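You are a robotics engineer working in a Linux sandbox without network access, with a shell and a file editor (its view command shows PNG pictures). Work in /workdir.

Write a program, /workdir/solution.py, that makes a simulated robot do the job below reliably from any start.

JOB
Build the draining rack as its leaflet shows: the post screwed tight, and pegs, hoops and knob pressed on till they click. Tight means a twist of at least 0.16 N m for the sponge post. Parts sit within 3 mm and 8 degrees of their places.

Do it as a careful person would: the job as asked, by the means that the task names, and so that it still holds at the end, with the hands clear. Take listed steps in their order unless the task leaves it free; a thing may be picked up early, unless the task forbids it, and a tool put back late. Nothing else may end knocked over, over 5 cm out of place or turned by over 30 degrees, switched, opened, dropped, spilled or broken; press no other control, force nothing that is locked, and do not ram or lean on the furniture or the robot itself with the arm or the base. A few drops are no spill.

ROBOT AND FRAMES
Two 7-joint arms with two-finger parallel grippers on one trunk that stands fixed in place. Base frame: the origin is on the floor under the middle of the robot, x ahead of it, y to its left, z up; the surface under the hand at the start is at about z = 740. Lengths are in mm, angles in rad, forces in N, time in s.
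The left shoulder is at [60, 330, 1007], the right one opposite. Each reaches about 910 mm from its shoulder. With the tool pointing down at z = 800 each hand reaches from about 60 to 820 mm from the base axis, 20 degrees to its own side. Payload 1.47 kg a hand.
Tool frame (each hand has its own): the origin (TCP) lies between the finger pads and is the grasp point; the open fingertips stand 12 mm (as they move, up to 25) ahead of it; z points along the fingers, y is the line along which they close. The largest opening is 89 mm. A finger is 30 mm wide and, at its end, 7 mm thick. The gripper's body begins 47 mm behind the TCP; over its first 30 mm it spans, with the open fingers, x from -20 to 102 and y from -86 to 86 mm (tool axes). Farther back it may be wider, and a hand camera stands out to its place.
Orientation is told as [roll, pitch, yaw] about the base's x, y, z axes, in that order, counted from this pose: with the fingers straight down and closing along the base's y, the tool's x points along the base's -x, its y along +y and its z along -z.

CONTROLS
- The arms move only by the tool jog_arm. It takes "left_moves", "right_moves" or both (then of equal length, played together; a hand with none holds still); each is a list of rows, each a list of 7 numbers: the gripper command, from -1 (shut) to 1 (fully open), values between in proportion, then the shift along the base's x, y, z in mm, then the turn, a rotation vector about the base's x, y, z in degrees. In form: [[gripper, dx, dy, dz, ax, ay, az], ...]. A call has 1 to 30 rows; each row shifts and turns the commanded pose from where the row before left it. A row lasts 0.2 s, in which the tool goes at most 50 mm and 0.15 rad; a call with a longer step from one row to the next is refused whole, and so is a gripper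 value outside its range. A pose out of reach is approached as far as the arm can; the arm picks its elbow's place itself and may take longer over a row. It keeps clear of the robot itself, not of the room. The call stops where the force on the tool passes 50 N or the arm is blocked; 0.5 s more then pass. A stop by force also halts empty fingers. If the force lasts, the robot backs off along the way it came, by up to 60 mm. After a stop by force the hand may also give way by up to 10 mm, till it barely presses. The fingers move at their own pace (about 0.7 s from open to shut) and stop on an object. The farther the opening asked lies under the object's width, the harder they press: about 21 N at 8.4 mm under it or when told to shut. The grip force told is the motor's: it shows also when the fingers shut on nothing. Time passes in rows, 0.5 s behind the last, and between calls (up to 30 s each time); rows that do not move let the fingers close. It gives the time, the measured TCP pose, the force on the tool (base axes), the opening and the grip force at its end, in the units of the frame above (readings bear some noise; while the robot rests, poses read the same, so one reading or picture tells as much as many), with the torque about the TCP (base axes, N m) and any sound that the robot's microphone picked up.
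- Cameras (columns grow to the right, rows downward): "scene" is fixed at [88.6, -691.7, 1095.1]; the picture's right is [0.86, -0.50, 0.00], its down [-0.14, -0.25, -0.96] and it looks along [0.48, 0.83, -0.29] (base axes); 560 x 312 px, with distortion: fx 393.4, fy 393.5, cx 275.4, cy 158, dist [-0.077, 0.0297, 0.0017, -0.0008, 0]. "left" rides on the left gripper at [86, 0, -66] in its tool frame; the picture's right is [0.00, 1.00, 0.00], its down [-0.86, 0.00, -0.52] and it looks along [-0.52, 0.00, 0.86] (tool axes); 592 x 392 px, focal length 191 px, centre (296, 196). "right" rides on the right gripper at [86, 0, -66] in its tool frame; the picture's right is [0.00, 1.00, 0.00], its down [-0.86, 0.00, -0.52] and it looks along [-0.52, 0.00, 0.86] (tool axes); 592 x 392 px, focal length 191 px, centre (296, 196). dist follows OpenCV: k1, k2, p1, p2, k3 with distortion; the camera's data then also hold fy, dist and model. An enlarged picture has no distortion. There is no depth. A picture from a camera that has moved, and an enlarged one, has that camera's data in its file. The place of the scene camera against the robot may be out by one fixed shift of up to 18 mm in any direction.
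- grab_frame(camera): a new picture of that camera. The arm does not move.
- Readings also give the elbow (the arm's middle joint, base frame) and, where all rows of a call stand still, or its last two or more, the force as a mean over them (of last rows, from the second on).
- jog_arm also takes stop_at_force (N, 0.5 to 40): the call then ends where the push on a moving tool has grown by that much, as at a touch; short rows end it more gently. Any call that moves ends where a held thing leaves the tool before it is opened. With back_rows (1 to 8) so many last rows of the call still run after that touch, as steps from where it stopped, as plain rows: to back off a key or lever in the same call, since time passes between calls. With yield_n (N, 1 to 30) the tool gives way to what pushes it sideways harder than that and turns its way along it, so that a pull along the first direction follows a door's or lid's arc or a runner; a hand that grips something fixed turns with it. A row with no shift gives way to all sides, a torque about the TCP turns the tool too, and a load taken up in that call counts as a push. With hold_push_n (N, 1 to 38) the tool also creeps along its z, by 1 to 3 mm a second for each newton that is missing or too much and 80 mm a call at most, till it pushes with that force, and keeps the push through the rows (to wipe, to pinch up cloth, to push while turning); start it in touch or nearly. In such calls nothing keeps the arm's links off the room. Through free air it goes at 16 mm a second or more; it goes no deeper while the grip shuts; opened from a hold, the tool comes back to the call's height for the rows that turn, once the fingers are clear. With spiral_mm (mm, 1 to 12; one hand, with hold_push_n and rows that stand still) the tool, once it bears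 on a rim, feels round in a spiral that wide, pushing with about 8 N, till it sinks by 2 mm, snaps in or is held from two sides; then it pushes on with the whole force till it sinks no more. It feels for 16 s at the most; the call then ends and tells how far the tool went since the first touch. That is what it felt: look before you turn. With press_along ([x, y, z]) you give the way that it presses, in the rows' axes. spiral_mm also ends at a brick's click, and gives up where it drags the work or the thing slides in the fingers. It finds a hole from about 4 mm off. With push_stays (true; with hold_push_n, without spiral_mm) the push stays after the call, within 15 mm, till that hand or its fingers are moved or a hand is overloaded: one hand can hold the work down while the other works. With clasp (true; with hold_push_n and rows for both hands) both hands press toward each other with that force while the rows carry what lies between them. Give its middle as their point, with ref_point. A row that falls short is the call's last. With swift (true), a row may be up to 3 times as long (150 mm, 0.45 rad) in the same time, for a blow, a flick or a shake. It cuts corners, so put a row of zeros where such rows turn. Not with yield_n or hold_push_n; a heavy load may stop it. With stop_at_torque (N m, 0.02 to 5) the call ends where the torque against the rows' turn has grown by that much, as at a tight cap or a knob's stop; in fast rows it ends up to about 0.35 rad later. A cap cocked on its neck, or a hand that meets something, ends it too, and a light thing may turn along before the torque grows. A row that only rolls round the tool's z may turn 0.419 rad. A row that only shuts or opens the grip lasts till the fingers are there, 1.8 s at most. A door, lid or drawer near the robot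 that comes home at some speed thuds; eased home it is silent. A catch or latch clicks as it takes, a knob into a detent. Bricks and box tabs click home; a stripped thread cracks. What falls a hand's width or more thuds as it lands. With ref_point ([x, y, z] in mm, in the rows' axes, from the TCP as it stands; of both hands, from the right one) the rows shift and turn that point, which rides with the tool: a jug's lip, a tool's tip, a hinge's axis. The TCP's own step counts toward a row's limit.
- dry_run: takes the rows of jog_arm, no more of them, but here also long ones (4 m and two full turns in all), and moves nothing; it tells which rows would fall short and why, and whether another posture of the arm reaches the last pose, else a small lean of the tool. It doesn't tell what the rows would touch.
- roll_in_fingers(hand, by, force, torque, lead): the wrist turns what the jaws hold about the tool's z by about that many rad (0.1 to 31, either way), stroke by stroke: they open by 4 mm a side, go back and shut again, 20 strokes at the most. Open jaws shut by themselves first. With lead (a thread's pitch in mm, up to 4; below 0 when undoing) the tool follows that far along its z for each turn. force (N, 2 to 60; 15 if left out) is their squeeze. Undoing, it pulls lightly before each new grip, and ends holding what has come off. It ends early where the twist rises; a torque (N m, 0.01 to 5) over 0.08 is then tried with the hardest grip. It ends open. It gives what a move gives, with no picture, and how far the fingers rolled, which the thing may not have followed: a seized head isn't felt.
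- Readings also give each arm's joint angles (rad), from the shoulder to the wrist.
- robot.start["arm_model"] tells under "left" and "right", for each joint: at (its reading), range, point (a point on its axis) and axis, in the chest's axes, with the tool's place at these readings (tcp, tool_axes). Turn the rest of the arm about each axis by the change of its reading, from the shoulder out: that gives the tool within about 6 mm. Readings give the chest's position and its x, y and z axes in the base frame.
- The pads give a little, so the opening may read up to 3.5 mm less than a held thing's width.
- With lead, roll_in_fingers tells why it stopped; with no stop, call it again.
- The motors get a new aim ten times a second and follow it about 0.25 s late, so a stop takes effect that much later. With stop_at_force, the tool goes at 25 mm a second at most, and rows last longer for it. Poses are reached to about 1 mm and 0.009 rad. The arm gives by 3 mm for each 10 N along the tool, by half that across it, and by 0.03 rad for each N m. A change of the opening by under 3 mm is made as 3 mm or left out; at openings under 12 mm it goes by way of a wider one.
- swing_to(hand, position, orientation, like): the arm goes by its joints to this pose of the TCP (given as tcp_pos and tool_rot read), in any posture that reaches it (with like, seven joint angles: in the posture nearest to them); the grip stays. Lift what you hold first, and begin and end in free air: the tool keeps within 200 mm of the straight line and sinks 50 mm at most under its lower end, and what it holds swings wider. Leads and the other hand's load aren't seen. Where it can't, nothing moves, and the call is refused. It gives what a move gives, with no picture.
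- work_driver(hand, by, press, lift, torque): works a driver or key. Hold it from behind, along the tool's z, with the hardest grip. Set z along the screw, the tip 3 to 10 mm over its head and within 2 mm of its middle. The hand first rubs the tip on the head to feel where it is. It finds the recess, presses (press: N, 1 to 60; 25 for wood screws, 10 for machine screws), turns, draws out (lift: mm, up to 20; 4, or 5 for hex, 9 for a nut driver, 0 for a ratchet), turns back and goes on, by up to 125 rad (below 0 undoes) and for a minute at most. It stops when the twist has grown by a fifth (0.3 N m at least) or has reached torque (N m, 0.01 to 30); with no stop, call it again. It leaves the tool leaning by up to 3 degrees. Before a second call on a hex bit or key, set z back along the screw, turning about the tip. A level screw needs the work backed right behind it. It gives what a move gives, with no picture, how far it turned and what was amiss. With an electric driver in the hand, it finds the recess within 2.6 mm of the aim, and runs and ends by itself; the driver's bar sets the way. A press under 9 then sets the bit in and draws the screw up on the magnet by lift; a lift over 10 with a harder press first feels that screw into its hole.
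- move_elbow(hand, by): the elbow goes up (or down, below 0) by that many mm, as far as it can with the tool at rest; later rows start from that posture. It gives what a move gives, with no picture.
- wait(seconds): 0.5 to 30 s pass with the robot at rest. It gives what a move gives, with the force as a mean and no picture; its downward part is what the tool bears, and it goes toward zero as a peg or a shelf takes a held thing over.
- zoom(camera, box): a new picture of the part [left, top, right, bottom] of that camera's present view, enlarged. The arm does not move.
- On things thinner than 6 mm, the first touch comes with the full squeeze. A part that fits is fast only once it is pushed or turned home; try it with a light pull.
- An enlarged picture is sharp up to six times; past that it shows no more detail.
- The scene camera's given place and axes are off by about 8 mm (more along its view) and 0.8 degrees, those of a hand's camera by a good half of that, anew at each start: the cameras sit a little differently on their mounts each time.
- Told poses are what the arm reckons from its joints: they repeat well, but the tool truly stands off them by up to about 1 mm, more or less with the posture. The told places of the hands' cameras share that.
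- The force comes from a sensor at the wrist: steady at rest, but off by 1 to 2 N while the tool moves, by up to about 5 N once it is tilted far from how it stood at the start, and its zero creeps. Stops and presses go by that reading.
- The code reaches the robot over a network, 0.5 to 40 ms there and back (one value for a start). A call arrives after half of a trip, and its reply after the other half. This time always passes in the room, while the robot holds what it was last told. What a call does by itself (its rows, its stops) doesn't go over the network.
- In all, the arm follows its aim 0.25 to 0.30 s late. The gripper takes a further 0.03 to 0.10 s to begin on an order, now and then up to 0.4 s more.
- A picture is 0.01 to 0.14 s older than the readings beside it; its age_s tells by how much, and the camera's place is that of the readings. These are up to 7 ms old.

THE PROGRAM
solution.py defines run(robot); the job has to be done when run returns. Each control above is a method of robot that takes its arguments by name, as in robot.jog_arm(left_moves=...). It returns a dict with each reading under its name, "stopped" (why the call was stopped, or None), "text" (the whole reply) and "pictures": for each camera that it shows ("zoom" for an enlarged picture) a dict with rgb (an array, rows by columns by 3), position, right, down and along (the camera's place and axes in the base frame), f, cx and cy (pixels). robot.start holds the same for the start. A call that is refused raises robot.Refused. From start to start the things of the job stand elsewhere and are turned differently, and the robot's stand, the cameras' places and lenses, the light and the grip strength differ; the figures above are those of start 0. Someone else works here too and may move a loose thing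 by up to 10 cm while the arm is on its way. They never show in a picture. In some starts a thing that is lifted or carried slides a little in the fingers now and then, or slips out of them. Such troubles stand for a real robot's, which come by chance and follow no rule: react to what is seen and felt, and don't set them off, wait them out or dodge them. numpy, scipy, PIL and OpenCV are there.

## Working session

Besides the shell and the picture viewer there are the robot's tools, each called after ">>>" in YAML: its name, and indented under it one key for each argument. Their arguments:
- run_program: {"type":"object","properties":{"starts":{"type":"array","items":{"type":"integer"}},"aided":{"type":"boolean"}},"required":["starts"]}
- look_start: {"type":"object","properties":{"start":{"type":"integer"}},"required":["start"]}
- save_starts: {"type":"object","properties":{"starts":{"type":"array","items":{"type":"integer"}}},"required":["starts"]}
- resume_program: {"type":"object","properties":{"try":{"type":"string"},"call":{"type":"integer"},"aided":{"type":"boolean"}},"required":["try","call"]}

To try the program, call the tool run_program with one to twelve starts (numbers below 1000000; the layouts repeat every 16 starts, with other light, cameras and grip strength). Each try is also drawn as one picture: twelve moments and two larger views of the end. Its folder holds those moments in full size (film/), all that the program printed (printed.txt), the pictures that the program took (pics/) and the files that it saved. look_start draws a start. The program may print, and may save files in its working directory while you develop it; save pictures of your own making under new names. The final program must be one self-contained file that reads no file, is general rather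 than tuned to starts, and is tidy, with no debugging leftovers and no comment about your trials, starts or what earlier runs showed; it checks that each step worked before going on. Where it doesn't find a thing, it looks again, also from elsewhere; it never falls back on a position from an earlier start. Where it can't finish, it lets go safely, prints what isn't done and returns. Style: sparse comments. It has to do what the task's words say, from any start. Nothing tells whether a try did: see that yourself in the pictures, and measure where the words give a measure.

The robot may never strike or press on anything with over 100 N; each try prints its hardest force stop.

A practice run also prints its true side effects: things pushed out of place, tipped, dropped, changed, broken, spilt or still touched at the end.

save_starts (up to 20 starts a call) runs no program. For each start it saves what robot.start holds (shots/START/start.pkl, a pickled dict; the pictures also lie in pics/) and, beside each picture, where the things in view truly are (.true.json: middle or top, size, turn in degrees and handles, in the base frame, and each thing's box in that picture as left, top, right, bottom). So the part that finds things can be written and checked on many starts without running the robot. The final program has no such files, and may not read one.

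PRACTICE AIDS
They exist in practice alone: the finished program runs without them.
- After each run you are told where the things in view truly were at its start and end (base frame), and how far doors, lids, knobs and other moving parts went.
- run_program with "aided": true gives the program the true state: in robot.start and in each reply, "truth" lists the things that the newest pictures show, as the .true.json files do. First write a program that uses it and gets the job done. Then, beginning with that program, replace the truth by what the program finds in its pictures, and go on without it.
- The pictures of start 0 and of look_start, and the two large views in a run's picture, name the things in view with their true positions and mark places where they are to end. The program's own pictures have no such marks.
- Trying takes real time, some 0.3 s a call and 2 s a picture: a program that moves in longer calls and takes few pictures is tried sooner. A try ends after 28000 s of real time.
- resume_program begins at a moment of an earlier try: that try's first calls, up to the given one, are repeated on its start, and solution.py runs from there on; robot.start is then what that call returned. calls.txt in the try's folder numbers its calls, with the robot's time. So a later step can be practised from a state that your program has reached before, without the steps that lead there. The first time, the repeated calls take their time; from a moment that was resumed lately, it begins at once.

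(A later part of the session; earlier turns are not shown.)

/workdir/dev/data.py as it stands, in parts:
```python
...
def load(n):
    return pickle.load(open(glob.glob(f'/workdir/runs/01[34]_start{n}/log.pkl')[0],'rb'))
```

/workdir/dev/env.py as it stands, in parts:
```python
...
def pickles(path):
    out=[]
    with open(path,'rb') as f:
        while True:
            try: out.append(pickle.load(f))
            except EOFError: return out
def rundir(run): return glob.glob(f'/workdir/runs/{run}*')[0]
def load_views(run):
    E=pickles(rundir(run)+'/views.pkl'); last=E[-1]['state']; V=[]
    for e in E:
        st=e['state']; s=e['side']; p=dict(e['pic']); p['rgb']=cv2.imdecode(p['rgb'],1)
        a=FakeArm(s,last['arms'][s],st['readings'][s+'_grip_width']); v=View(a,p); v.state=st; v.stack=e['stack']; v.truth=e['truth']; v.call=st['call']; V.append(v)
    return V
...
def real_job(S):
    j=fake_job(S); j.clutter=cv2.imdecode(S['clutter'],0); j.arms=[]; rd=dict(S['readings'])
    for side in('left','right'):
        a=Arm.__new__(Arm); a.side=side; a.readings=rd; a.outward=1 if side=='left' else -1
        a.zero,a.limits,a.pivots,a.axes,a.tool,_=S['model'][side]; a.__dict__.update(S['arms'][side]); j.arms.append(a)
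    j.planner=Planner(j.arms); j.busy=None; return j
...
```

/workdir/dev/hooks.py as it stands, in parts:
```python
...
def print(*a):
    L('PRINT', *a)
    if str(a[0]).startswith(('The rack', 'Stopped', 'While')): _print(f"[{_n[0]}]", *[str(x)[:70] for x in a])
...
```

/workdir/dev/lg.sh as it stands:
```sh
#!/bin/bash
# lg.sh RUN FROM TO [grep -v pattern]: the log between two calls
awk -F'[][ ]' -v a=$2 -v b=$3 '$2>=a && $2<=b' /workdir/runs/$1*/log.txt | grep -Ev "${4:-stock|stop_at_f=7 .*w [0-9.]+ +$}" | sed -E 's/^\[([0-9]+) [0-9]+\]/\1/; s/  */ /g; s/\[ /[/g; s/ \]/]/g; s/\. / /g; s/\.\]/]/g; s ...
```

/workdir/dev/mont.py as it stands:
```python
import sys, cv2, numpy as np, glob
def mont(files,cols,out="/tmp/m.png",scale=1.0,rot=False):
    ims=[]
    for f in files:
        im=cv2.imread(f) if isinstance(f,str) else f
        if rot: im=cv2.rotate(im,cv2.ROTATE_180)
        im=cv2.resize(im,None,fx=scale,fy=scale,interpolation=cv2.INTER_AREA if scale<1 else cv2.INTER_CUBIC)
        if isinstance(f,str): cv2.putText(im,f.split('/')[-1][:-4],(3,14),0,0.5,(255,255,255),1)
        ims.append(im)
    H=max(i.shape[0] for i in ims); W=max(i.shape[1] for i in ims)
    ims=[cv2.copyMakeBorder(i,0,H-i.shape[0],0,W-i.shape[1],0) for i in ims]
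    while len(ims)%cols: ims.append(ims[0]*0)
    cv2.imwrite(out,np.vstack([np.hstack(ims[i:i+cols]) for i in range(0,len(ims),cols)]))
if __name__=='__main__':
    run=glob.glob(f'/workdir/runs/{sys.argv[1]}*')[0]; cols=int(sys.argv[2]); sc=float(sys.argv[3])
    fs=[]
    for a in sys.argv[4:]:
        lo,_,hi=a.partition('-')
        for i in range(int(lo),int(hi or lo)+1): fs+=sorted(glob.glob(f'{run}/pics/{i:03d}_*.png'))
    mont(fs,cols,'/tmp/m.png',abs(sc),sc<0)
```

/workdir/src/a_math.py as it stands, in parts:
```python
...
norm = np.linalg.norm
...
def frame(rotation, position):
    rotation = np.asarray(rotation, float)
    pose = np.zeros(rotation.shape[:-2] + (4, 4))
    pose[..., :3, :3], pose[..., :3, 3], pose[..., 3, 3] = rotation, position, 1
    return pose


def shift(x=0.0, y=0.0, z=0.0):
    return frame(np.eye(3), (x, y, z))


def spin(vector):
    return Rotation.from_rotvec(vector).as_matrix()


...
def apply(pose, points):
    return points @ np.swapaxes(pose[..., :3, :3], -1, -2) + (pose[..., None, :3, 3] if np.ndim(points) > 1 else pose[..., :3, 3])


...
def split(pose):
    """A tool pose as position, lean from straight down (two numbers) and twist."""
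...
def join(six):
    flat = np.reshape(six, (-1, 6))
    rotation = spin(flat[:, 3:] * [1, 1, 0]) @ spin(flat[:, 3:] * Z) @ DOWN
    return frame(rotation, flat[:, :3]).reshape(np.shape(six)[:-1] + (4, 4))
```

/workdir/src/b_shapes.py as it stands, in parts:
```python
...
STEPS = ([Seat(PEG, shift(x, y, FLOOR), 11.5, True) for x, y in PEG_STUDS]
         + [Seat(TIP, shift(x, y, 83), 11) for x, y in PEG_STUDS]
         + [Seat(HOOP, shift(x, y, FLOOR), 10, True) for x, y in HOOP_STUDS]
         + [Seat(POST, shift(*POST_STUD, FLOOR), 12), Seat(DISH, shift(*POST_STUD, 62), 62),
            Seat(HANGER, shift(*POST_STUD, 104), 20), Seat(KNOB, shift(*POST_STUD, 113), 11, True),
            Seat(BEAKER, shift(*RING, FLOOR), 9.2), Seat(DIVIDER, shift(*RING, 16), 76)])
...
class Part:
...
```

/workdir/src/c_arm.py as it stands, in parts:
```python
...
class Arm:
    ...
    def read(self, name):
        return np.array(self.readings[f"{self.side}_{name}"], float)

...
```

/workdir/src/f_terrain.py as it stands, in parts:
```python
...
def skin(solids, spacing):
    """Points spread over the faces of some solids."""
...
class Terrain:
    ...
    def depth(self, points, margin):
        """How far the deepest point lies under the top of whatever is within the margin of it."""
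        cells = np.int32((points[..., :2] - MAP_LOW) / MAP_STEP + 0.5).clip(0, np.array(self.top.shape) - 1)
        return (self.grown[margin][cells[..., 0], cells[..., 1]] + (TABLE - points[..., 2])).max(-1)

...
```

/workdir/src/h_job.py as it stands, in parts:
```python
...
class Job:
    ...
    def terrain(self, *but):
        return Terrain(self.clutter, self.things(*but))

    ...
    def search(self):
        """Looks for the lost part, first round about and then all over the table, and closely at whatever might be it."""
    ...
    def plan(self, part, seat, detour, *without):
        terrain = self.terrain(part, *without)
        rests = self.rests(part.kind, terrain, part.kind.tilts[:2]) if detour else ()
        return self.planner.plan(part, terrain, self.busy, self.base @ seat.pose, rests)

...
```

>>> run_program:
  starts: [36,37,39,40]

```text
start 36: the program ran to its end; ended at 742 s after 845 calls; force stops 0; side effects: none; picture: runs/025_start36/film.png
truly, at the start (base frame, mm): draining rack base middle [663.0, 52.0, 752.0], turned -91.0 degrees; peg tip middle [476.0, 333.0, 750.0], turned -84.0 degrees; peg tip middle [490.0, 295.0, 750.0], turned -85.0 degrees; peg tip middle [537.0, 182.0, 750.0], turned -70.0 degrees; peg tip middle [540.0, 126.0, 750.0], turned 163.0 degrees; cutlery beaker middle [587.0, -174.0, 780.0], turned -17.0 degrees; cutlery divider middle [824.0, -227.0, 788.0], turned 155.0 degrees; sponge dish middle [477.0, 35.0, 747.0], turned -127.0 degrees; brush hanger middle [500.0, -116.0, 747.0], turned 91.0 degrees; plate hoop middle [725.0, 369.0, 779.0], turned -94.0 degrees; plate hoop middle [703.0, 327.0, 779.0], turned -91.0 degrees; plate hoop middle [587.0, 229.0, 779.0], turned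 -84.0 degrees; plate hoop middle [709.0, 262.0, 779.0], turned -89.0 degrees; cup peg middle [565.0, 318.0, 750.0], turned -19.0 degrees; cup peg middle [548.0, 397.0, 750.0], turned 140.0 degrees; cup peg middle [453.0, 164.0, 750.0], turned -98.0 degrees
truly, at the end (base frame, mm): draining rack base middle [646.0, 40.0, 752.0], turned -96.0 degrees; peg tip middle [700.0, 12.0, 833.0], turned -151.0 degrees; peg tip middle [704.0, 59.0, 833.0], turned -15.0 degrees; peg tip middle [708.0, 104.0, 833.0], turned -121.0 degrees; peg tip middle [713.0, 150.0, 833.0], turned 158.0 degrees; cutlery beaker middle [599.0, -51.0, 792.0], turned -22.0 degrees; cutlery divider middle [599.0, -51.0, 804.0], turned 175.0 degrees; sponge dish middle [686.0, -60.0, 810.0], turned -133.0 degrees; brush hanger middle [686.0, -61.0, 851.0], turned 84.0 degrees; plate hoop middle [625.0, 91.0, 791.0], turned -96.0 degrees; plate hoop middle [631.0, 158.0, 791.0], turned -95.0 degrees; plate hoop middle [621.0, 57.0, 791.0], turned -95.0 degrees; plate hoop middle [628.0, 125.0, 791.0], turned -96.0 degrees; cup peg middle [708.0, 104.0, 793.0], turned -160.0 degrees; cup peg middle [700.0, 13.0, 793.0], turned 179.0 degrees; cup peg middle [713.0, 150.0, 793.0], turned -159.0 degrees
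[843] The rack is built.
wall 1179 sim 742

start 37: the program ran to its end; ended at 732 s after 775 calls; force stops 0; side effects: none; picture: runs/025_start37/film.png
truly, at the start (base frame, mm): draining rack base middle [577.0, -150.0, 752.0], turned -90.0 degrees; peg tip middle [786.0, 126.0, 750.0], turned 107.0 degrees; peg tip middle [564.0, 158.0, 750.0], turned -16.0 degrees; peg tip middle [488.0, -393.0, 750.0], turned -6.0 degrees; peg tip middle [484.0, 50.0, 750.0], turned 179.0 degrees; cutlery beaker middle [748.0, -450.0, 780.0], turned -60.0 degrees; cutlery divider middle [409.0, -407.0, 788.0], turned 89.0 degrees; sponge dish middle [593.0, -383.0, 747.0], turned 60.0 degrees; brush hanger middle [369.0, -269.0, 747.0], turned 82.0 degrees; plate hoop middle [605.0, 203.0, 779.0], turned -88.0 degrees; plate hoop middle [646.0, 144.0, 779.0], turned -75.0 degrees; plate hoop middle [626.0, 87.0, 779.0], turned -78.0 degrees; plate hoop middle [621.0, 21.0, 779.0], turned -92.0 degrees; cup peg middle [389.0, 25.0, 750.0], turned -117.0 degrees; cup peg middle [408.0, 148.0, 750.0], turned -166.0 degrees; cup peg middle [412.0, -182.0, 750.0], turned -174.0 degrees
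truly, at the end (base frame, mm): draining rack base middle [577.0, -151.0, 752.0], turned -90.0 degrees; peg tip middle [633.0, -127.0, 833.0], turned 72.0 degrees; peg tip middle [633.0, -173.0, 833.0], turned -48.0 degrees; peg tip middle [634.0, -80.0, 833.0], turned 8.0 degrees; peg tip middle [634.0, -35.0, 832.0], turned 179.0 degrees; cutlery beaker middle [748.0, -450.0, 780.0], turned -60.0 degrees; cutlery divider middle [409.0, -407.0, 788.0], turned 89.0 degrees; sponge dish middle [627.0, -247.0, 810.0], turned 59.0 degrees; brush hanger middle [605.0, -196.0, 759.0], turned 168.0 degrees; plate hoop middle [551.0, -102.0, 791.0], turned -90.0 degrees; plate hoop middle [551.0, -68.0, 791.0], turned -90.0 degrees; plate hoop middle [551.0, -34.0, 791.0], turned -90.0 degrees; plate hoop middle [551.0, -136.0, 791.0], turned -90.0 degrees; cup peg middle [633.0, -35.0, 793.0], turned -139.0 degrees; cup peg middle [633.0, -81.0, 793.0], turned -140.0 degrees; cup peg middle [633.0, -127.0, 793.0], turned -161.0 degrees
[775] Stopped: the brush hanger could not be fitted. Not done: brush hanger, knob, cutlery beaker, cutlery divider
wall 1102 sim 732

start 39: the program ran to its end; ended at 573 s after 568 calls; force stops 0; side effects: none; picture: runs/025_start39/film.png
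truly, at the start (base frame, mm): draining rack base middle [727.0, -100.0, 752.0], turned -90.0 degrees; peg tip middle [477.0, 59.0, 750.0], turned -177.0 degrees; peg tip middle [538.0, -144.0, 750.0], turned 0.0 degrees; peg tip middle [499.0, -238.0, 750.0], turned 108.0 degrees; peg tip middle [662.0, 88.0, 750.0], turned 152.0 degrees; cutlery beaker middle [709.0, -405.0, 780.0], turned 32.0 degrees; cutlery divider middle [805.0, -390.0, 788.0], turned 133.0 degrees; sponge dish middle [581.0, -276.0, 747.0], turned -56.0 degrees; brush hanger middle [497.0, 6.0, 747.0], turned 7.0 degrees; plate hoop middle [723.0, 244.0, 779.0], turned -56.0 degrees; plate hoop middle [763.0, 182.0, 779.0], turned -89.0 degrees; plate hoop middle [716.0, 133.0, 779.0], turned -90.0 degrees; plate hoop middle [758.0, 75.0, 779.0], turned -97.0 degrees; cup peg middle [538.0, 85.0, 750.0], turned 165.0 degrees; cup peg middle [609.0, 168.0, 750.0], turned -22.0 degrees; cup peg middle [514.0, 313.0, 750.0], turned -169.0 degrees
truly, at the end (base frame, mm): draining rack base middle [726.0, -100.0, 752.0], turned -90.0 degrees; peg tip middle [477.0, 59.0, 750.0], turned -177.0 degrees; peg tip middle [538.0, -144.0, 750.0], turned 0.0 degrees; peg tip middle [499.0, -238.0, 750.0], turned 108.0 degrees; peg tip middle [662.0, 88.0, 750.0], turned 152.0 degrees; cutlery beaker middle [709.0, -405.0, 780.0], turned 32.0 degrees; cutlery divider middle [805.0, -390.0, 788.0], turned 133.0 degrees; sponge dish middle [581.0, -276.0, 747.0], turned -56.0 degrees; brush hanger middle [497.0, 6.0, 747.0], turned 7.0 degrees; plate hoop middle [723.0, 244.0, 779.0], turned -56.0 degrees; plate hoop middle [763.0, 182.0, 779.0], turned -89.0 degrees; plate hoop middle [716.0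, 133.0, 779.0], turned -90.0 degrees; plate hoop middle [758.0, 75.0, 779.0], turned -97.0 degrees; cup peg middle [782.0, -31.0, 793.0], turned -154.0 degrees; cup peg middle [814.0, -84.0, 763.0], turned 124.0 degrees; cup peg middle [783.0, 15.0, 793.0], turned -160.0 degrees
[568] Stopped: the cup peg could not be fitted. Not done: cup peg, peg tip, peg tip, peg tip, peg tip, plate hoop, plate hoop, p
wall 844 sim 573

start 40: the program ran to its end; ended at 957 s after 960 calls; force stops 0; side effects: none; picture: runs/025_start40/film.png
truly, at the start (base frame, mm): draining rack base middle [655.0, -48.0, 752.0], turned 93.0 degrees; peg tip middle [544.0, 214.0, 750.0], turned -69.0 degrees; peg tip middle [573.0, 340.0, 750.0], turned 94.0 degrees; peg tip middle [434.0, -275.0, 750.0], turned 84.0 degrees; peg tip middle [470.0, 244.0, 750.0], turned -152.0 degrees; cutlery beaker middle [586.0, -255.0, 780.0], turned -112.0 degrees; cutlery divider middle [834.0, -347.0, 788.0], turned 78.0 degrees; sponge dish middle [487.0, -176.0, 747.0], turned -86.0 degrees; brush hanger middle [494.0, -31.0, 747.0], turned 104.0 degrees; plate hoop middle [781.0, 290.0, 779.0], turned -112.0 degrees; plate hoop middle [651.0, 269.0, 779.0], turned -63.0 degrees; plate hoop middle [594.0, 142.0, 779.0], turned -84.0 degrees; plate hoop middle [706.0, 179.0, 779.0], turned -99.0 degrees; cup peg middle [483.0, 166.0, 750.0], turned 150.0 degrees; cup peg middle [822.0, 209.0, 750.0], turned 12.0 degrees; cup peg middle [480.0, 59.0, 750.0], turned -126.0 degrees
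truly, at the end (base frame, mm): draining rack base middle [655.0, -48.0, 752.0], turned 93.0 degrees; cutlery beaker middle [689.0, 50.0, 792.0], turned 148.0 degrees; cutlery divider middle [688.0, 49.0, 804.0], turned 89.0 degrees; sponge dish middle [601.0, 46.0, 810.0], turned -7.0 degrees; brush hanger middle [601.0, 46.0, 851.0], turned -147.0 degrees; plate hoop middle [682.0, -60.0, 791.0], turned -87.0 degrees; plate hoop middle [685.0, -128.0, 791.0], turned -87.0 degrees; plate hoop middle [684.0, -94.0, 791.0], turned -87.0 degrees; cup peg middle [603.0, -120.0, 793.0], turned 156.0 degrees; cup peg middle [599.0, -28.0, 793.0], turned 171.0 degrees; cup peg middle [601.0, -74.0, 793.0], turned 108.0 degrees; sponge post middle [601.0, 46.0, 809.0], turned -36.0 degrees; post knob middle [601.0, 46.0, 864.0], turned -97.0 degrees; sealing ring middle [372.0, -525.0, 744.0], turned -90.0 degrees; green filter cartridge middle [467.0, -505.0, 777.0], turned -90.0 degrees; sealing ring middle [372.0, -615.0, 744.0], turned -90.0 degrees
[958] The rack is built.
wall 1402 sim 957
```

```bash
cd /workdir && python3 dev/sm.py 025 | cut -c1-1100; dev/lg.sh 025_start37 600 780 | sed -n '/STEP 14/,$p' | cut -c1-170 | head -60
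```

```text
025_start36 survey | 0@19 l65+. T1.6 | 1@58 l65+. | 2@101 l65+. T1.2 | 3@140 l110+> l65+. T2.3 | 4@197 l15+. | 5@228 l15+. | 6@259 l15+. | 7@290 l15+.. | 8@330 l0+. | 9@366 l0+. | 10@402 l0+. | 11@438 l0+. | 12@475 find_rack r65+>* r0+. tighten | 13@611 l45+. | 14@643 l30+. | 15@681 r15+ !ers_did_not_shut_on_the_knob r30+ search found[474.5,-278.8,749.6],[0.,0.,10.],False r15+.... | 16@782 r0+. | 17@812 r30+. !PRINT_The_rack_is_built.
025_start37 survey | 0@19 l65+. | 1@57 l65+. | 2@96 l65+. T1.5 | 3@137 r135+> r65+. T1.1 | 4@195 r0+. | 5@225 r0+. | 6@255 l30-. | 7@293 l45+.. | 8@337 l0+. | 9@373 l0+. | 10@409 l0+ !s_slipped_out_of_the_fingers search found[528.,-103.9,794.3],[1.,-0.9,9.9],True l15+. | 11@479 l0+. | 12@524 r65+> r0+. tighten | 13@631 r15+. | 14@661 r30+* !s_slipped_out_of_the_fingers search found[605.4,-194.6,761.5],[1.3,-5.5,-8.3],True !brush_hanger_is_within_reach search found[605.1,-196.3,760.5],[0.9,-5.9,-8.,],True !brush_hanger_is_within_reach search found[605.9,-193.4,765.5],[0.4,6.9,7.2],True !brush_hanger_is_within_reach search found[604.9,-194.6,760.8],[1.1,-6.1,-7.9],True !brush_hanger_is_within_reach search found[605.3,-194.5,765.,],[-2.5,5.1,8.2],True !brush_hanger_is_within_reach !lery_beaker,_cutlery_divider
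025_start39 survey | 0@19 l65+. | 1@58 l65+. | 2@97 l45-. T1.0 | 3@139 l110+> r65+.......................... !s_slipped_out_of_the_fingers search found[811.2,-88.8,766.2],[7.6,6.5,-1.,],True !no_cup_peg_is_within_reach search found[810.6,-87.9,767.5],[7.5,6.5,-1.,],True !no_cup_peg_is_within_reach search found[810.8,-87.9,766.7],[7.5,6.5,-0.9],True !no_cup_peg_is_within_reach search found[811.6,-88.5,761.6],[7.5,6.5,-1.1],True !no_cup_peg_is_within_reach search found[811.,-88.2,765.4],[7.5,6.5,-1.,],True !no_cup_peg_is_within_reach !lery_beaker,_cutlery_divider
025_start40 survey | 0@19 r45-. | 1@56 l65+. | 2@96 l45- !s_slipped_out_of_the_fingers search found[423.6,137.7,754.,],[3.,-9.5,-1.1],False l45- !s_slipped_out_of_the_fingers search found[474.5,87.9,754.,],[2.8,-9.6,-1.1],False l45-. | 3@195 l15+> l125-> r45-. | 4@274 r0+. | 5@304 r15+. | 6@338 r15+. | 7@372 l30+.. search found[601.3,-28.7,831.3],[0.,-0.7,10.,],True | 8@430 r0+. | 9@470 r15+. | 10@507 l30+. | 11@550 l15+. | 12@588 !_sponge_post_is_within_reach search survey found[512.2,-364.3,756.1],[9.8,1.4,-1.2],False r125+> l65+> l0+. tighten | 13@786 l30+. | 14@825 l0+. | 15@855 l0+. | 16@892 l45+. | 17@924 r30+. !PRINT_The_rack_is_built.
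661 STEP 14 brush hanger
661 MOVE brush hanger [370.1 -268.5 746.6] right lean 30+ skew 0 cost 2.3 final
664 sight_part q 0.97 n 145 [-0.9 -0.4 -0.1]
664 sight_part q 0.97 n 145 [-0 -0 -0.1]
664 MOVE brush hanger [369.2 -268.9 746.6] right lean 30+ skew 0 cost 2.3 final
667 sight_part q 0.97 n 145 [0.1 -0 -0.1]
667 sight_part q 0.97 n 145 [-0 -0 -0.1]
673 grip 0 45.7 26.8 [370.1 -265.7 770.5] [0.6 -0.2 0.3]
673 insert
675 r 9 [621.5 -213.6 942.9] F [0.4 -0.3 0.2] w 0.0 row 9: the held thing left the tool thud
675 PRINT brush hanger: the brush hanger has slipped out of the fingers
675 search
684 candidates [('1.38', [606.0, -196.0, 747.0], [0.0, 0.0, -10.0], 0), ('1.27', [604.0, -193.0, 771.0], [5.0, -5.0, -7.0], 1), ('1.14', [597.0, -194.
693 candidates [('1.56', [605.0, -195.0, 762.0], [1.0, -5.0, -8.0], 1), ('1.52', [605.0, -194.0, 763.0], [-1.0, 6.0, 8.0], 1), ('1.42', [604.0, -195.0
693 PRINT found brush hanger [605.4 -194.6 761.5] [1.3 -5.5 -8.3] True
695 PRINT brush hanger: no brush hanger is within reach
695 search
704 candidates [('1.58', [605.0, -194.0, 764.0], [0.0, 6.0, 8.0], 1), ('1.48', [604.0, -196.0, 768.0], [-6.0, 3.0, 7.0], 1), ('1.45', [606.0, -194.0, 
713 candidates [('1.57', [605.0, -196.0, 760.0], [1.0, -6.0, -8.0], 1), ('1.50', [605.0, -196.0, 761.0], [-4.0, 3.0, -8.0], 1), ('1.46', [605.0, -194.
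713 PRINT found brush hanger [605.1 -196.3 760.5] [0.9 -5.9 -8] True
715 PRINT brush hanger: no brush hanger is within reach
715 search
724 candidates [('1.56', [606.0, -193.0, 765.0], [0.0, 7.0, 7.0], 1), ('1.48', [604.0, -194.0, 772.0], [6.0, -2.0, -7.0], 1), ('1.48', [604.0, -195.0,
733 candidates [('1.45', [606.0, -193.0, 765.0], [0.0, 7.0, 7.0], 1), ('1.44', [604.0, -195.0, 765.0], [-5.0, 3.0, 8.0], 1), ('1.40', [606.0, -195.0, 
733 PRINT found brush hanger [605.9 -193.4 765.5] [0.4 6.9 7.2] True
735 PRINT brush hanger: no brush hanger is within reach
735 search
744 candidates [('1.47', [606.0, -192.0, 770.0], [0.0, 8.0, 7.0], 1), ('1.40', [604.0, -195.0, 768.0], [-6.0, 4.0, 7.0], 1), ('1.28', [602.0, -191.0, 
753 candidates [('1.49', [605.0, -195.0, 761.0], [1.0, -6.0, -8.0], 1), ('1.48', [605.0, -193.0, 765.0], [1.0, 7.0, 7.0], 1), ('1.46', [604.0, -195.0,
753 PRINT found brush hanger [604.9 -194.6 760.8] [1.1 -6.1 -7.9] True
755 PRINT brush hanger: no brush hanger is within reach
755 search
764 candidates [('1.30', [602.0, -194.0, 772.0], [-6.0, 5.0, 6.0], 1), ('1.22', [602.0, -193.0, 770.0], [-8.0, 5.0, -4.0], 1), ('1.22', [603.0, -194.0
773 candidates [('1.54', [605.0, -194.0, 765.0], [-3.0, 5.0, 8.0], 1), ('1.50', [605.0, -195.0, 763.0], [4.0, -4.0, -8.0], 1), ('1.48', [606.0, -196.0
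773 PRINT found brush hanger [605.3 -194.5 765] [-2.5 5.1 8.2] True
775 PRINT brush hanger: no brush hanger is within reach
775 PRINT Stopped: the brush hanger could not be fitted Not done: brush hanger, knob, cutlery beaker, cutlery divider
```

```bash
cd /workdir && for r in 025_start37 025_start39 025_start40 022_start16 018_start16; do echo == $r; grep -B7 'slipped' runs/$r*/log.txt | grep -E 'MOVE|grip|left the|slipped|sight_load|bear' | sed -E 's/  */ /g; s/\[ /[/g' | cut -c1-170; done; dev/lg.sh 025_start39 139 420 | grep -E 'MOVE|sight_|grip|PRINT|bear' | sed -E 's/ F .*//' | cut -c1-110 | head -50
```

```text
== 025_start37
[409 377] MOVE plate hoop [605.7 203.7 778.7] left lean 0+ skew 0 cost 3.1 final
[418 384] grip 0 6.1 26.8 [595.9 203.5 830.4] [0.1 0.8 -0.1]
[424 392] l 2 stop_at_f=7 [540.9 -101.6 861. ] F [0.2 0.5 -0.1] w 0.0 row 2 (left hand): the held thing left the tool 
[424 392] PRINT plate hoop: the plate hoop has slipped out of the fingers
[664 629] MOVE brush hanger [369.2 -268.9 746.6] right lean 30+ skew 0 cost 2.3 final
[673 635] grip 0 45.7 26.8 [370.1 -265.7 770.5] [0.6 -0.2 0.3]
[675 638] r 9 [621.5 -213.6 942.9] F [0.4 -0.3 0.2] w 0.0 row 9 (right hand): the held thing left the tool thud
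[675 638] PRINT brush hanger: the brush hanger has slipped out of the fingers
== 025_start39
[452 422] bear 8 [0.1 -3.1 19.3 -0.2 0.1] -> [-3.8 -3. 19.1 -0.2 -0.1] F [-3.7 -0.5 -4.4] 
[467 434] r 1 [780.6 -130.8 801.9] F [1. 1.3 3. ] w 0.0 row 1 (right hand): the held thing left the tool 
[467 434] bear 8 [-1.4 -1.9 19.2 -0.3 -0.2] -> [12.4 5.1 4.7 0.3 0.3] F [6.5 2.2 -10.5] 
[467 434] PRINT cup peg: the cup peg has slipped out of the fingers
== 025_start40
[99 106] MOVE cup peg [411.2 162.4 754. ] left lean 45- skew 0 cost 3.5 final
[108 115] grip 0 13.6 27.9 [416.2 148.3 771.2] [-1.9 -3.1 3.2]
[110 117] l 15 [452.9 107.4 804. ] F [-1. -1.5 1.5] w 0.0 row 5 (left hand): the held thing left the tool 
[110 117] PRINT cup peg: the cup peg has slipped out of the fingers
[128 129] MOVE cup peg [423.6 137.7 754. ] left lean 45- skew 0 cost 3.2 final
[137 140] grip 0 13.6 27.5 [431.4 123.5 770.8] [-2. -2.7 3.6]
[139 142] l 15 [479.7 72.9 811. ] F [-0.6 -0.6 0.8] w 0.0 row 7 (left hand): the held thing left the tool 
[139 142] PRINT cup peg: the cup peg has slipped out of the fingers
== 022_start16
[465 427] MOVE plate hoop [674.7 321.1 778.8] left lean 15+ skew 0 cost 3.2 final
[473 432] grip 0 6.0 27.0 [662.7 323.2 829.1] [-0.6 -0.1 0.5]
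[475 434] l 9 [621. 151.9 927.7] F [-1.1 -0.7 0.3] w 0.0 row 7 (left hand): the held thing left the tool 
[475 434] PRINT plate hoop: the plate hoop has slipped out of the fingers
== 018_start16
[100 193] MOVE cup peg [837.3 268.3 754.4] left lean 55- skew 22 cost 7.3 [480.3 76.3 755.5]
[105 203] grip 0 14.0 28.1 [826.9 274. 774.9] [-1.2 -1.3 1.9]
[106 205] l 26 [827. 274.2 997.1] F [-0.7 -1. -1. ] w 0.0 row 8 (left hand): the held thing left the tool thud
[106 205] PRINT cup peg: the cup peg has slipped out of the fingers
[126 232] sight_load q 0.55/0.61 [1.6 -0. -1.9] [-0.4 -2.5 -0. ]
[129 235] sight_load q 0.80/0.80 [0.2 -0.1 0.6] [-0.3 -0.4 -0. ]
[133 242] l 10 hold_push=8 spiral_mm=4 [668.4 -34.7 806.2] F [-1.8 0. 2.7] w 0.0 row 10 (left hand): the held thing left the tool 
[133 242] PRINT cup peg: the cup peg has slipped out of the fingers
139 sight_rack q 0.69 n 715 [0.8 1.9 0.3 0]
139 MOVE cup peg [606.6 163.6 754] left lean 110+ skew 0 cost 6.3 [536 205.9 754.8]
142 sight_part q 0.91 n 205 [0.6 -0.3 0.2]
148 grip 0 13.5 27.9 [613.6 168.9 771.7] [0.5 0.4 0.2]
151 sight_load q 0.93/0.93 [0.7 -0.1 0.3] [0.2 0.5 -0]
154 grip 27 27.6 0.0 [537.3 162.3 772.4] [0.2 0.2 -0.3]
157 MOVE cup peg [536 166 754] right lean 65+ skew 0 cost 3.6 final
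162 sight_part q 0.94 n 165 [-0.3 -0.1 -0]
168 grip 0 13.5 28.0 [535.9 156.6 771.1] [0.7 0.1 0.3]
171 sight_rack q 0.80 n 402 [-1.3 -3.6 -0.1 -0.3]
175 sight_load q 0.91/0.91 [-1 0 -0.1] [0 -0.2 -0]
184 bear 8 [0 0.1 15.5 0.4 -0.2] -> [-0.4 0 10.2 -0 -0.4]
195 bear 8 [0.7 0.3 15.6 0.4 0.2] -> [1 0.7 9.8 0.2 0.3]
205 bear 8 [0.9 0.3 15.1 -0.1 -0.7] -> [0.7 0.1 10.3 -0.3 -0.6]
217 bear 8 [-0.4 -0.8 15.3 -0 0.2] -> [-0.5 -0.7 9.4 0.1 -0.2]
227 bear 8 [-1.1 -1 13.7 -0 0] -> [-1.1 -1.2 9.7 -0.4 0.1]
240 bear 8 [-0.9 0.8 16.4 0.2 -0.3] -> [0.1 0.5 9.6 0.3 -0.3]
250 bear 8 [1 1.6 15.1 -0.1 0.1] -> [0.9 1.4 10 -0.2 0.3]
254 sight_rack q 0.80 n 413 [0.4 0.2 0.1 0]
258 sight_load q 0.92/0.92 [-0.1 0.1 0] [-0.1 2.6 0]
268 bear 8 [-0.3 0 15.4 0.1 -0] -> [-0.5 0.3 10.3 -0.4 -0.1]
277 bear 8 [1.5 -0.2 16.3 0.2 0.3] -> [3.2 0.2 16.6 -0 0]
286 bear 8 [1.4 -1.5 17.5 -0.3 -0.3] -> [2.1 -1 17.2 0.1 -0.1]
296 bear 8 [-1 -1.5 17.4 -0.1 0.3] -> [-0.9 -1.5 17.4 -0.2 0.4]
306 bear 8 [-1.5 -0.1 17.6 -0.4 0.3] -> [-1.6 0.1 17.4 0.2 0.4]
317 bear 8 [-0.7 1.1 15.5 -0.1 -0] -> [-0.7 0.8 9.7 0.2 0.1]
326 bear 8 [2 1.6 16.6 -0.3 0.2] -> [1.1 1.3 15.9 -0.1 0.5]
330 sight_rack q 0.86 n 418 [-0.2 -0.4 -0.1 0.1]
334 sight_load q 0.92/0.92 [0.1 -0.2 0] [0.2 3.1 -0]
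345 bear 8 [-0.4 -0.2 15.5 0.1 0.2] -> [-0.5 -0.4 9.7 0.4 -0.3]
354 bear 8 [1.8 0.8 16.7 0.3 -0.2] -> [2.1 1.3 16.6 0.2 -0.1]
366 bear 8 [0.1 -0.2 15.2 -0.4 -0.1] -> [0.1 0.1 9.5 -0.6 -0.3]
376 bear 8 [-0.2 -0.4 15 -0.3 -0.4] -> [-0.6 -0.7 9.8 -0.3 -0.6]
388 bear 8 [-1.6 -1 15 -0.3 -0] -> [-1.3 -0.9 9.4 -0.2 0]
399 bear 8 [-0.2 0.7 15.7 0 -0.1] -> [1.4 2 11 -0.1 -0.1]
410 bear 8 [1.4 2.3 15.5 -0.1 -0.2] -> [1.1 1.7 11.3 0 -0.3]
420 bear 8 [4.4 0.3 18.5 -0.4 -0.1] -> [5.1 2.3 18.1 -0.3 0.2]
```

```bash
cd /workdir && cat > dev/ins.py <<'E'
exec(open('/workdir/dev/env.py').read())
import re,os
num=lambda s:[float(x) for x in re.findall(r'-?\d+\.?\d*',s)]
for d in sorted(sum([glob.glob(f'/workdir/runs/{r}*') for r in sys.argv[2].split(',')],[])):
    S=pickles(d+'/states.pkl'); out=[]; step=None
    for l in open(d+'/log.txt'):
        c=int(l[1:].split()[0]) if l[0]=='[' else 0
        if 'STEP' in l: step=int(l.split()[3]); new=True
        elif 'MOVE' in l: m=re.search(r'(left|right) lean (\S+)',l); mv=m[1][0]+m[2]
        elif ' bear ' in l and str(step) in sys.argv[1].split(','):
            a,b=re.findall(r'\[([^\]]*)\]',l)[1:3]; a,b=num(a),num(b)
            z=[s for s in S if s['call']>=c]; z=z[0]['base'][2,3]-740 if z else 0
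            if new: out.append(f'| {mv} bz{z:+.1f} {a[2]:.1f}>{b[2]:.1f}'); new=False
            elif 'snap' in l or 'click' in l: out.append(f'snap {b[2]:.1f}')
    print(os.path.basename(d)[9:],' '.join(out))
E
python3 dev/ins.py 0,1,2,3 024,025; python3 dev/ins.py 8,9,10,11 024,025
```

```text
32 | r65+ bz-0.4 11.0>6.5 snap -6.4 | r45- bz-0.6 10.1>5.4 snap 0.3 | l65+ bz-1.0 12.3>7.3 snap 2.2 | l65+ bz-0.8 11.3>7.0 snap 1.8
33 | r65+ bz-0.2 11.4>6.1 snap 1.2 | r45- bz-0.3 9.7>6.0 snap 0.3 | l65+ bz-0.6 10.4>6.4 snap 1.4 | l65+ bz-0.3 12.2>6.3 snap 1.5
34 | l65+ bz-0.3 10.9>6.3 snap 1.1 | l65+ bz-0.9 11.4>7.0 snap 2.4 | r65+ bz-0.5 11.4>6.4 snap 1.6 | r45- bz-0.2 9.9>5.3 snap 0.3
35 | l65+ bz-0.2 10.3>6.2 snap 1.0 | l65+ bz-0.6 11.9>6.8 snap 2.1 | r65+ bz-0.5 13.4>7.4 snap 2.8 | l65+ bz-0.6 12.3>6.7 snap 1.6
36 | l65+ bz-0.3 11.4>6.1 snap 1.6 | l65+ bz-0.9 13.3>7.9 snap -3.2 | l65+ bz-1.2 13.2>7.7 snap 3.0 | l65+ bz-1.0 13.5>8.5 snap 3.8
37 | l65+ bz-0.1 10.7>5.2 snap 0.4 | l65+ bz-0.7 13.0>7.5 snap 2.5 | l65+ bz-0.7 13.3>8.1 snap 3.3 | r65+ bz-0.5 12.5>7.1 snap 2.0
39 | l65+ bz-0.2 9.7>5.4 snap 0.3 | l65+ bz-0.9 10.2>6.0 snap 1.0 | l45- bz-0.5 9.8>6.1 snap 0.6 | r65+ bz-0.3 15.5>10.2
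40 | r45- bz-0.2 9.8>5.5 snap 0.5 | l65+ bz-0.4 12.1>7.5 snap 2.4 | l45- bz-1.2 9.8>5.4 snap 0.1 | r45- bz-0.7 11.6>6.6 snap 1.7
32 | l0+ bz-1.0 2.5>2.3 snap 0.8 | l0+ bz-0.5 2.4>2.4 snap 0.8 | l0+ bz-0.6 2.6>2.2 snap 1.3 | l0+ bz-0.4 7.6>1.9 snap 0.4
33 | l0+ bz-0.4 1.7>1.7 snap -0.2 | l0+ bz-0.7 2.1>2.1 snap 0.5 | l0+ bz-0.4 3.9>1.8 snap 0.3 | l0+ bz-0.1 2.0>2.0 snap 0.8
34 | r15+ bz-0.3 9.6>2.0 snap 0.7 | l15+ bz-0.8 9.1>1.3 snap 0.1 | l15+ bz-1.0 1.8>1.9 snap 0.6 | l15+ bz-1.1 2.4>2.5 snap 1.1
35 | r15+ bz-1.1 8.5>6.2 snap 4.5 | l0+ bz-0.8 2.2>2.1 snap 0.8 | l0+ bz-0.7 1.1>1.0 snap -0.9 | l15+ bz-0.4 1.5>1.4 snap -0.0
36 | l0+ bz-1.7 3.2>3.2 snap 2.1 | l0+ bz-1.9 2.6>2.7 snap 1.4 | l0+ bz-1.8 2.8>3.0 snap 1.6 | l0+ bz-1.4 2.7>2.7 snap 1.3
37 | l0+ bz-1.1 2.5>2.3 snap 1.1 | l0+ bz-1.3 2.2>2.3 snap 0.6 | l15+ bz-0.6 2.0>1.9 snap 0.5 | l0+ bz-1.5 10.2>2.5 snap 1.0
39 
40 | r0+ bz-0.8 2.6>2.6 snap 1.3 | r15+ bz-0.7 2.0>2.0 snap 0.9 | l30+ bz-0.5 2.4>2.3 snap 0.7 | l15+ bz-0.2 1.4>1.8 snap 0.5
```

```bash
cd /workdir && cat > /tmp/a.py <<'E'
exec(open('/workdir/dev/env.py').read())
ims=[]
for r,lo,hi in(('025_start37',685,693),('025_start39',478,490)):
    V=[v for v in load_views(r) if lo<=v.call<=hi and 'search' in v.stack][-3:]
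    ims+=[v.rgb[::-1,::-1,::-1] for v in V]
mont(ims,3)
E
python3 /tmp/a.py
```

```text
(no output)
```

View /tmp/m.png

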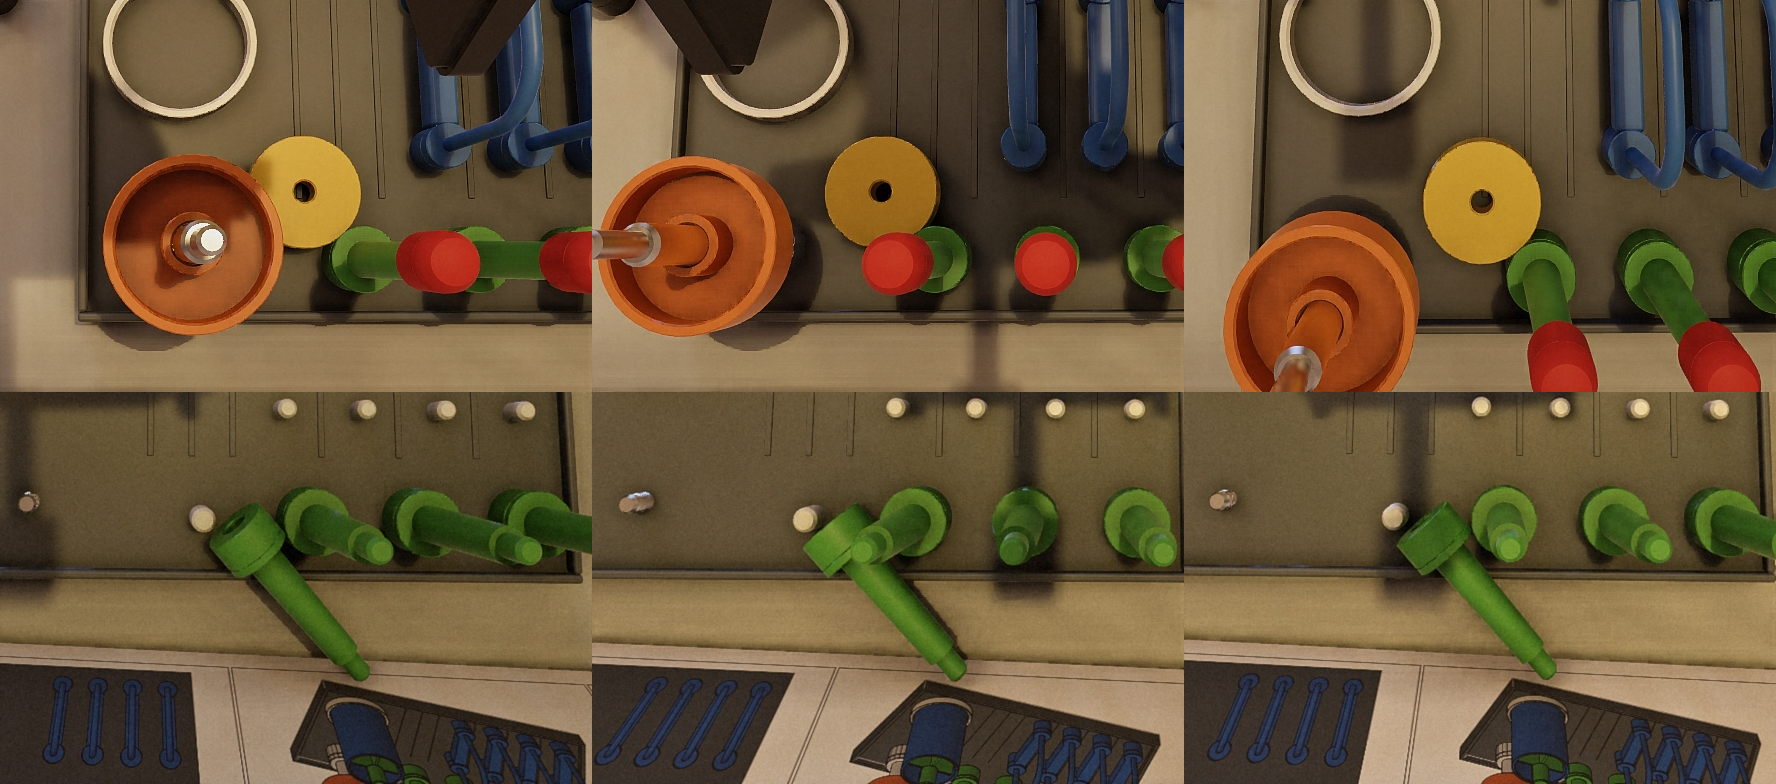

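```bash
cd /workdir && cat > dev/drops.py <<'E'
exec(open('/workdir/dev/env.py').read())
def drop(j,seat,n,rng):
    kind=seat.kind; j.loose.remove([p for p in j.loose if p.kind is kind][0]); T=j.terrain(); pts=skin(kind.solids,3.5)
    w=np.array([ConvexHull(s).volume for s in kind.solids]); com=np.average([s.mean(0) for s in kind.solids],0,w); pts=pts-com
    xy=(j.base@seat.pose)[:2,3]+rng.normal(size=(n,2))*28; R=Rotation.random(n,rng).as_matrix()
    def z(R,xy): return T.depth(apply(frame(R,np.c_[xy,np.zeros(n)]),pts),0)
    h=z(R,xy)
    for it in range(700):
        s=np.geomspace(3,.4,700)[it]; R2=spin(rng.normal(size=(n,3))*s/norm(pts,axis=1).max()*1.5)@R; xy2=xy+rng.normal(size=(n,2))*s*.6
        h2=z(R2,xy2); ok=h2<h+.02*s; R[ok],xy[ok],h[ok]=R2[ok],xy2[ok],h2[ok]
    return frame(R,np.c_[xy,h])@shift(*-com)
if __name__=='__main__':
    rng=np.random.default_rng(0); out=[]
    for run in('024_start32','024_start33','024_start34','024_start35','025_start36','025_start40','025_start39'):
        SS=pickles(rundir(run)+'/states.pkl')
        for step in(1,3,5,7,10,12,13,14,15,16,17):
            S=[s for s in SS if s['step']==step]
            if not S: continue
            j=real_job(S[0])
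            if not[p for p in j.loose if p.kind is STEPS[step].kind]: continue
            for p in drop(j,STEPS[step],3,rng): out.append((run,step,S[0],p))
    pickle.dump(out,open('/workdir/dev/drops.pkl','wb')); print(len(out))
E
cat > dev/cover.py <<'E'
exec(open('/workdir/dev/env.py').read())
D=pickle.load(open('/workdir/dev/drops.pkl','rb')); k,n=int(sys.argv[1]),int(sys.argv[2]); res={}
def setup(i):
    run,step,S,pose=D[i]; j=real_job(S); seat=STEPS[step]; j.loose.remove([p for p in j.loose if p.kind is seat.kind][0]); part=Part(seat.kind,pose,True); j.loose.append(part); j.park=lambda:None
    return j,seat,part
if __name__=='__main__':
  for i in range(k,len(D),n):
    j,seat,part=setup(i); t=time.time()
    m=j.plan(part,seat,True); res[i]=(m.cost,time.time()-t)
  pickle.dump(res,open(f'/tmp/cover{k}.pkl','wb'))
E
cat > dev/covsum.py <<'E'
import pickle,numpy as np,collections
D=pickle.load(open('/workdir/dev/drops.pkl','rb')); R={}
for k in(0,1): R.update(pickle.load(open(f'/tmp/cover{k}.pkl','rb')))
by=collections.defaultdict(list)
for i,r in sorted(R.items()): by[D[i][1]].append((i,r[0]))
for s,l in by.items(): print(s,'%d/%d'%(sum(np.isfinite(c) for _,c in l),len(l)),[i for i,c in l if not np.isfinite(c)])
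print('time',np.mean([r[1] for r in R.values()]))
E
export OMP_NUM_THREADS=1; time python3 dev/drops.py; (python3 dev/cover.py 0 2 & python3 dev/cover.py 1 2; wait); python3 dev/covsum.py
```

```text
204
1 7/21 [0, 2, 33, 67, 68, 99, 100, 132, 133, 134, 165, 167, 198, 199]
3 15/21 [3, 5, 71, 136, 170, 201]
5 1/18 [6, 7, 8, 39, 40, 41, 72, 73, 74, 105, 106, 107, 138, 139, 140, 171, 173]
7 4/18 [9, 10, 42, 43, 44, 75, 76, 77, 108, 109, 110, 142, 143, 174]
10 10/18 [14, 45, 46, 78, 79, 146, 178, 179]
12 12/18 [48, 49, 81, 147, 148, 149]
13 6/18 [18, 19, 51, 52, 84, 85, 86, 117, 118, 119, 150, 185]
14 3/18 [21, 22, 23, 54, 55, 56, 87, 88, 89, 120, 121, 122, 153, 154, 188]
15 1/18 [24, 25, 26, 57, 58, 59, 90, 91, 92, 123, 124, 125, 156, 157, 158, 189, 190]
16 12/18 [95, 126, 159, 192, 193, 194]
17 12/18 [63, 129, 130, 164, 195, 196]
time 1.0356327692667644
real	0m9.399s
user	0m9.263s
sys	0m0.088s
```

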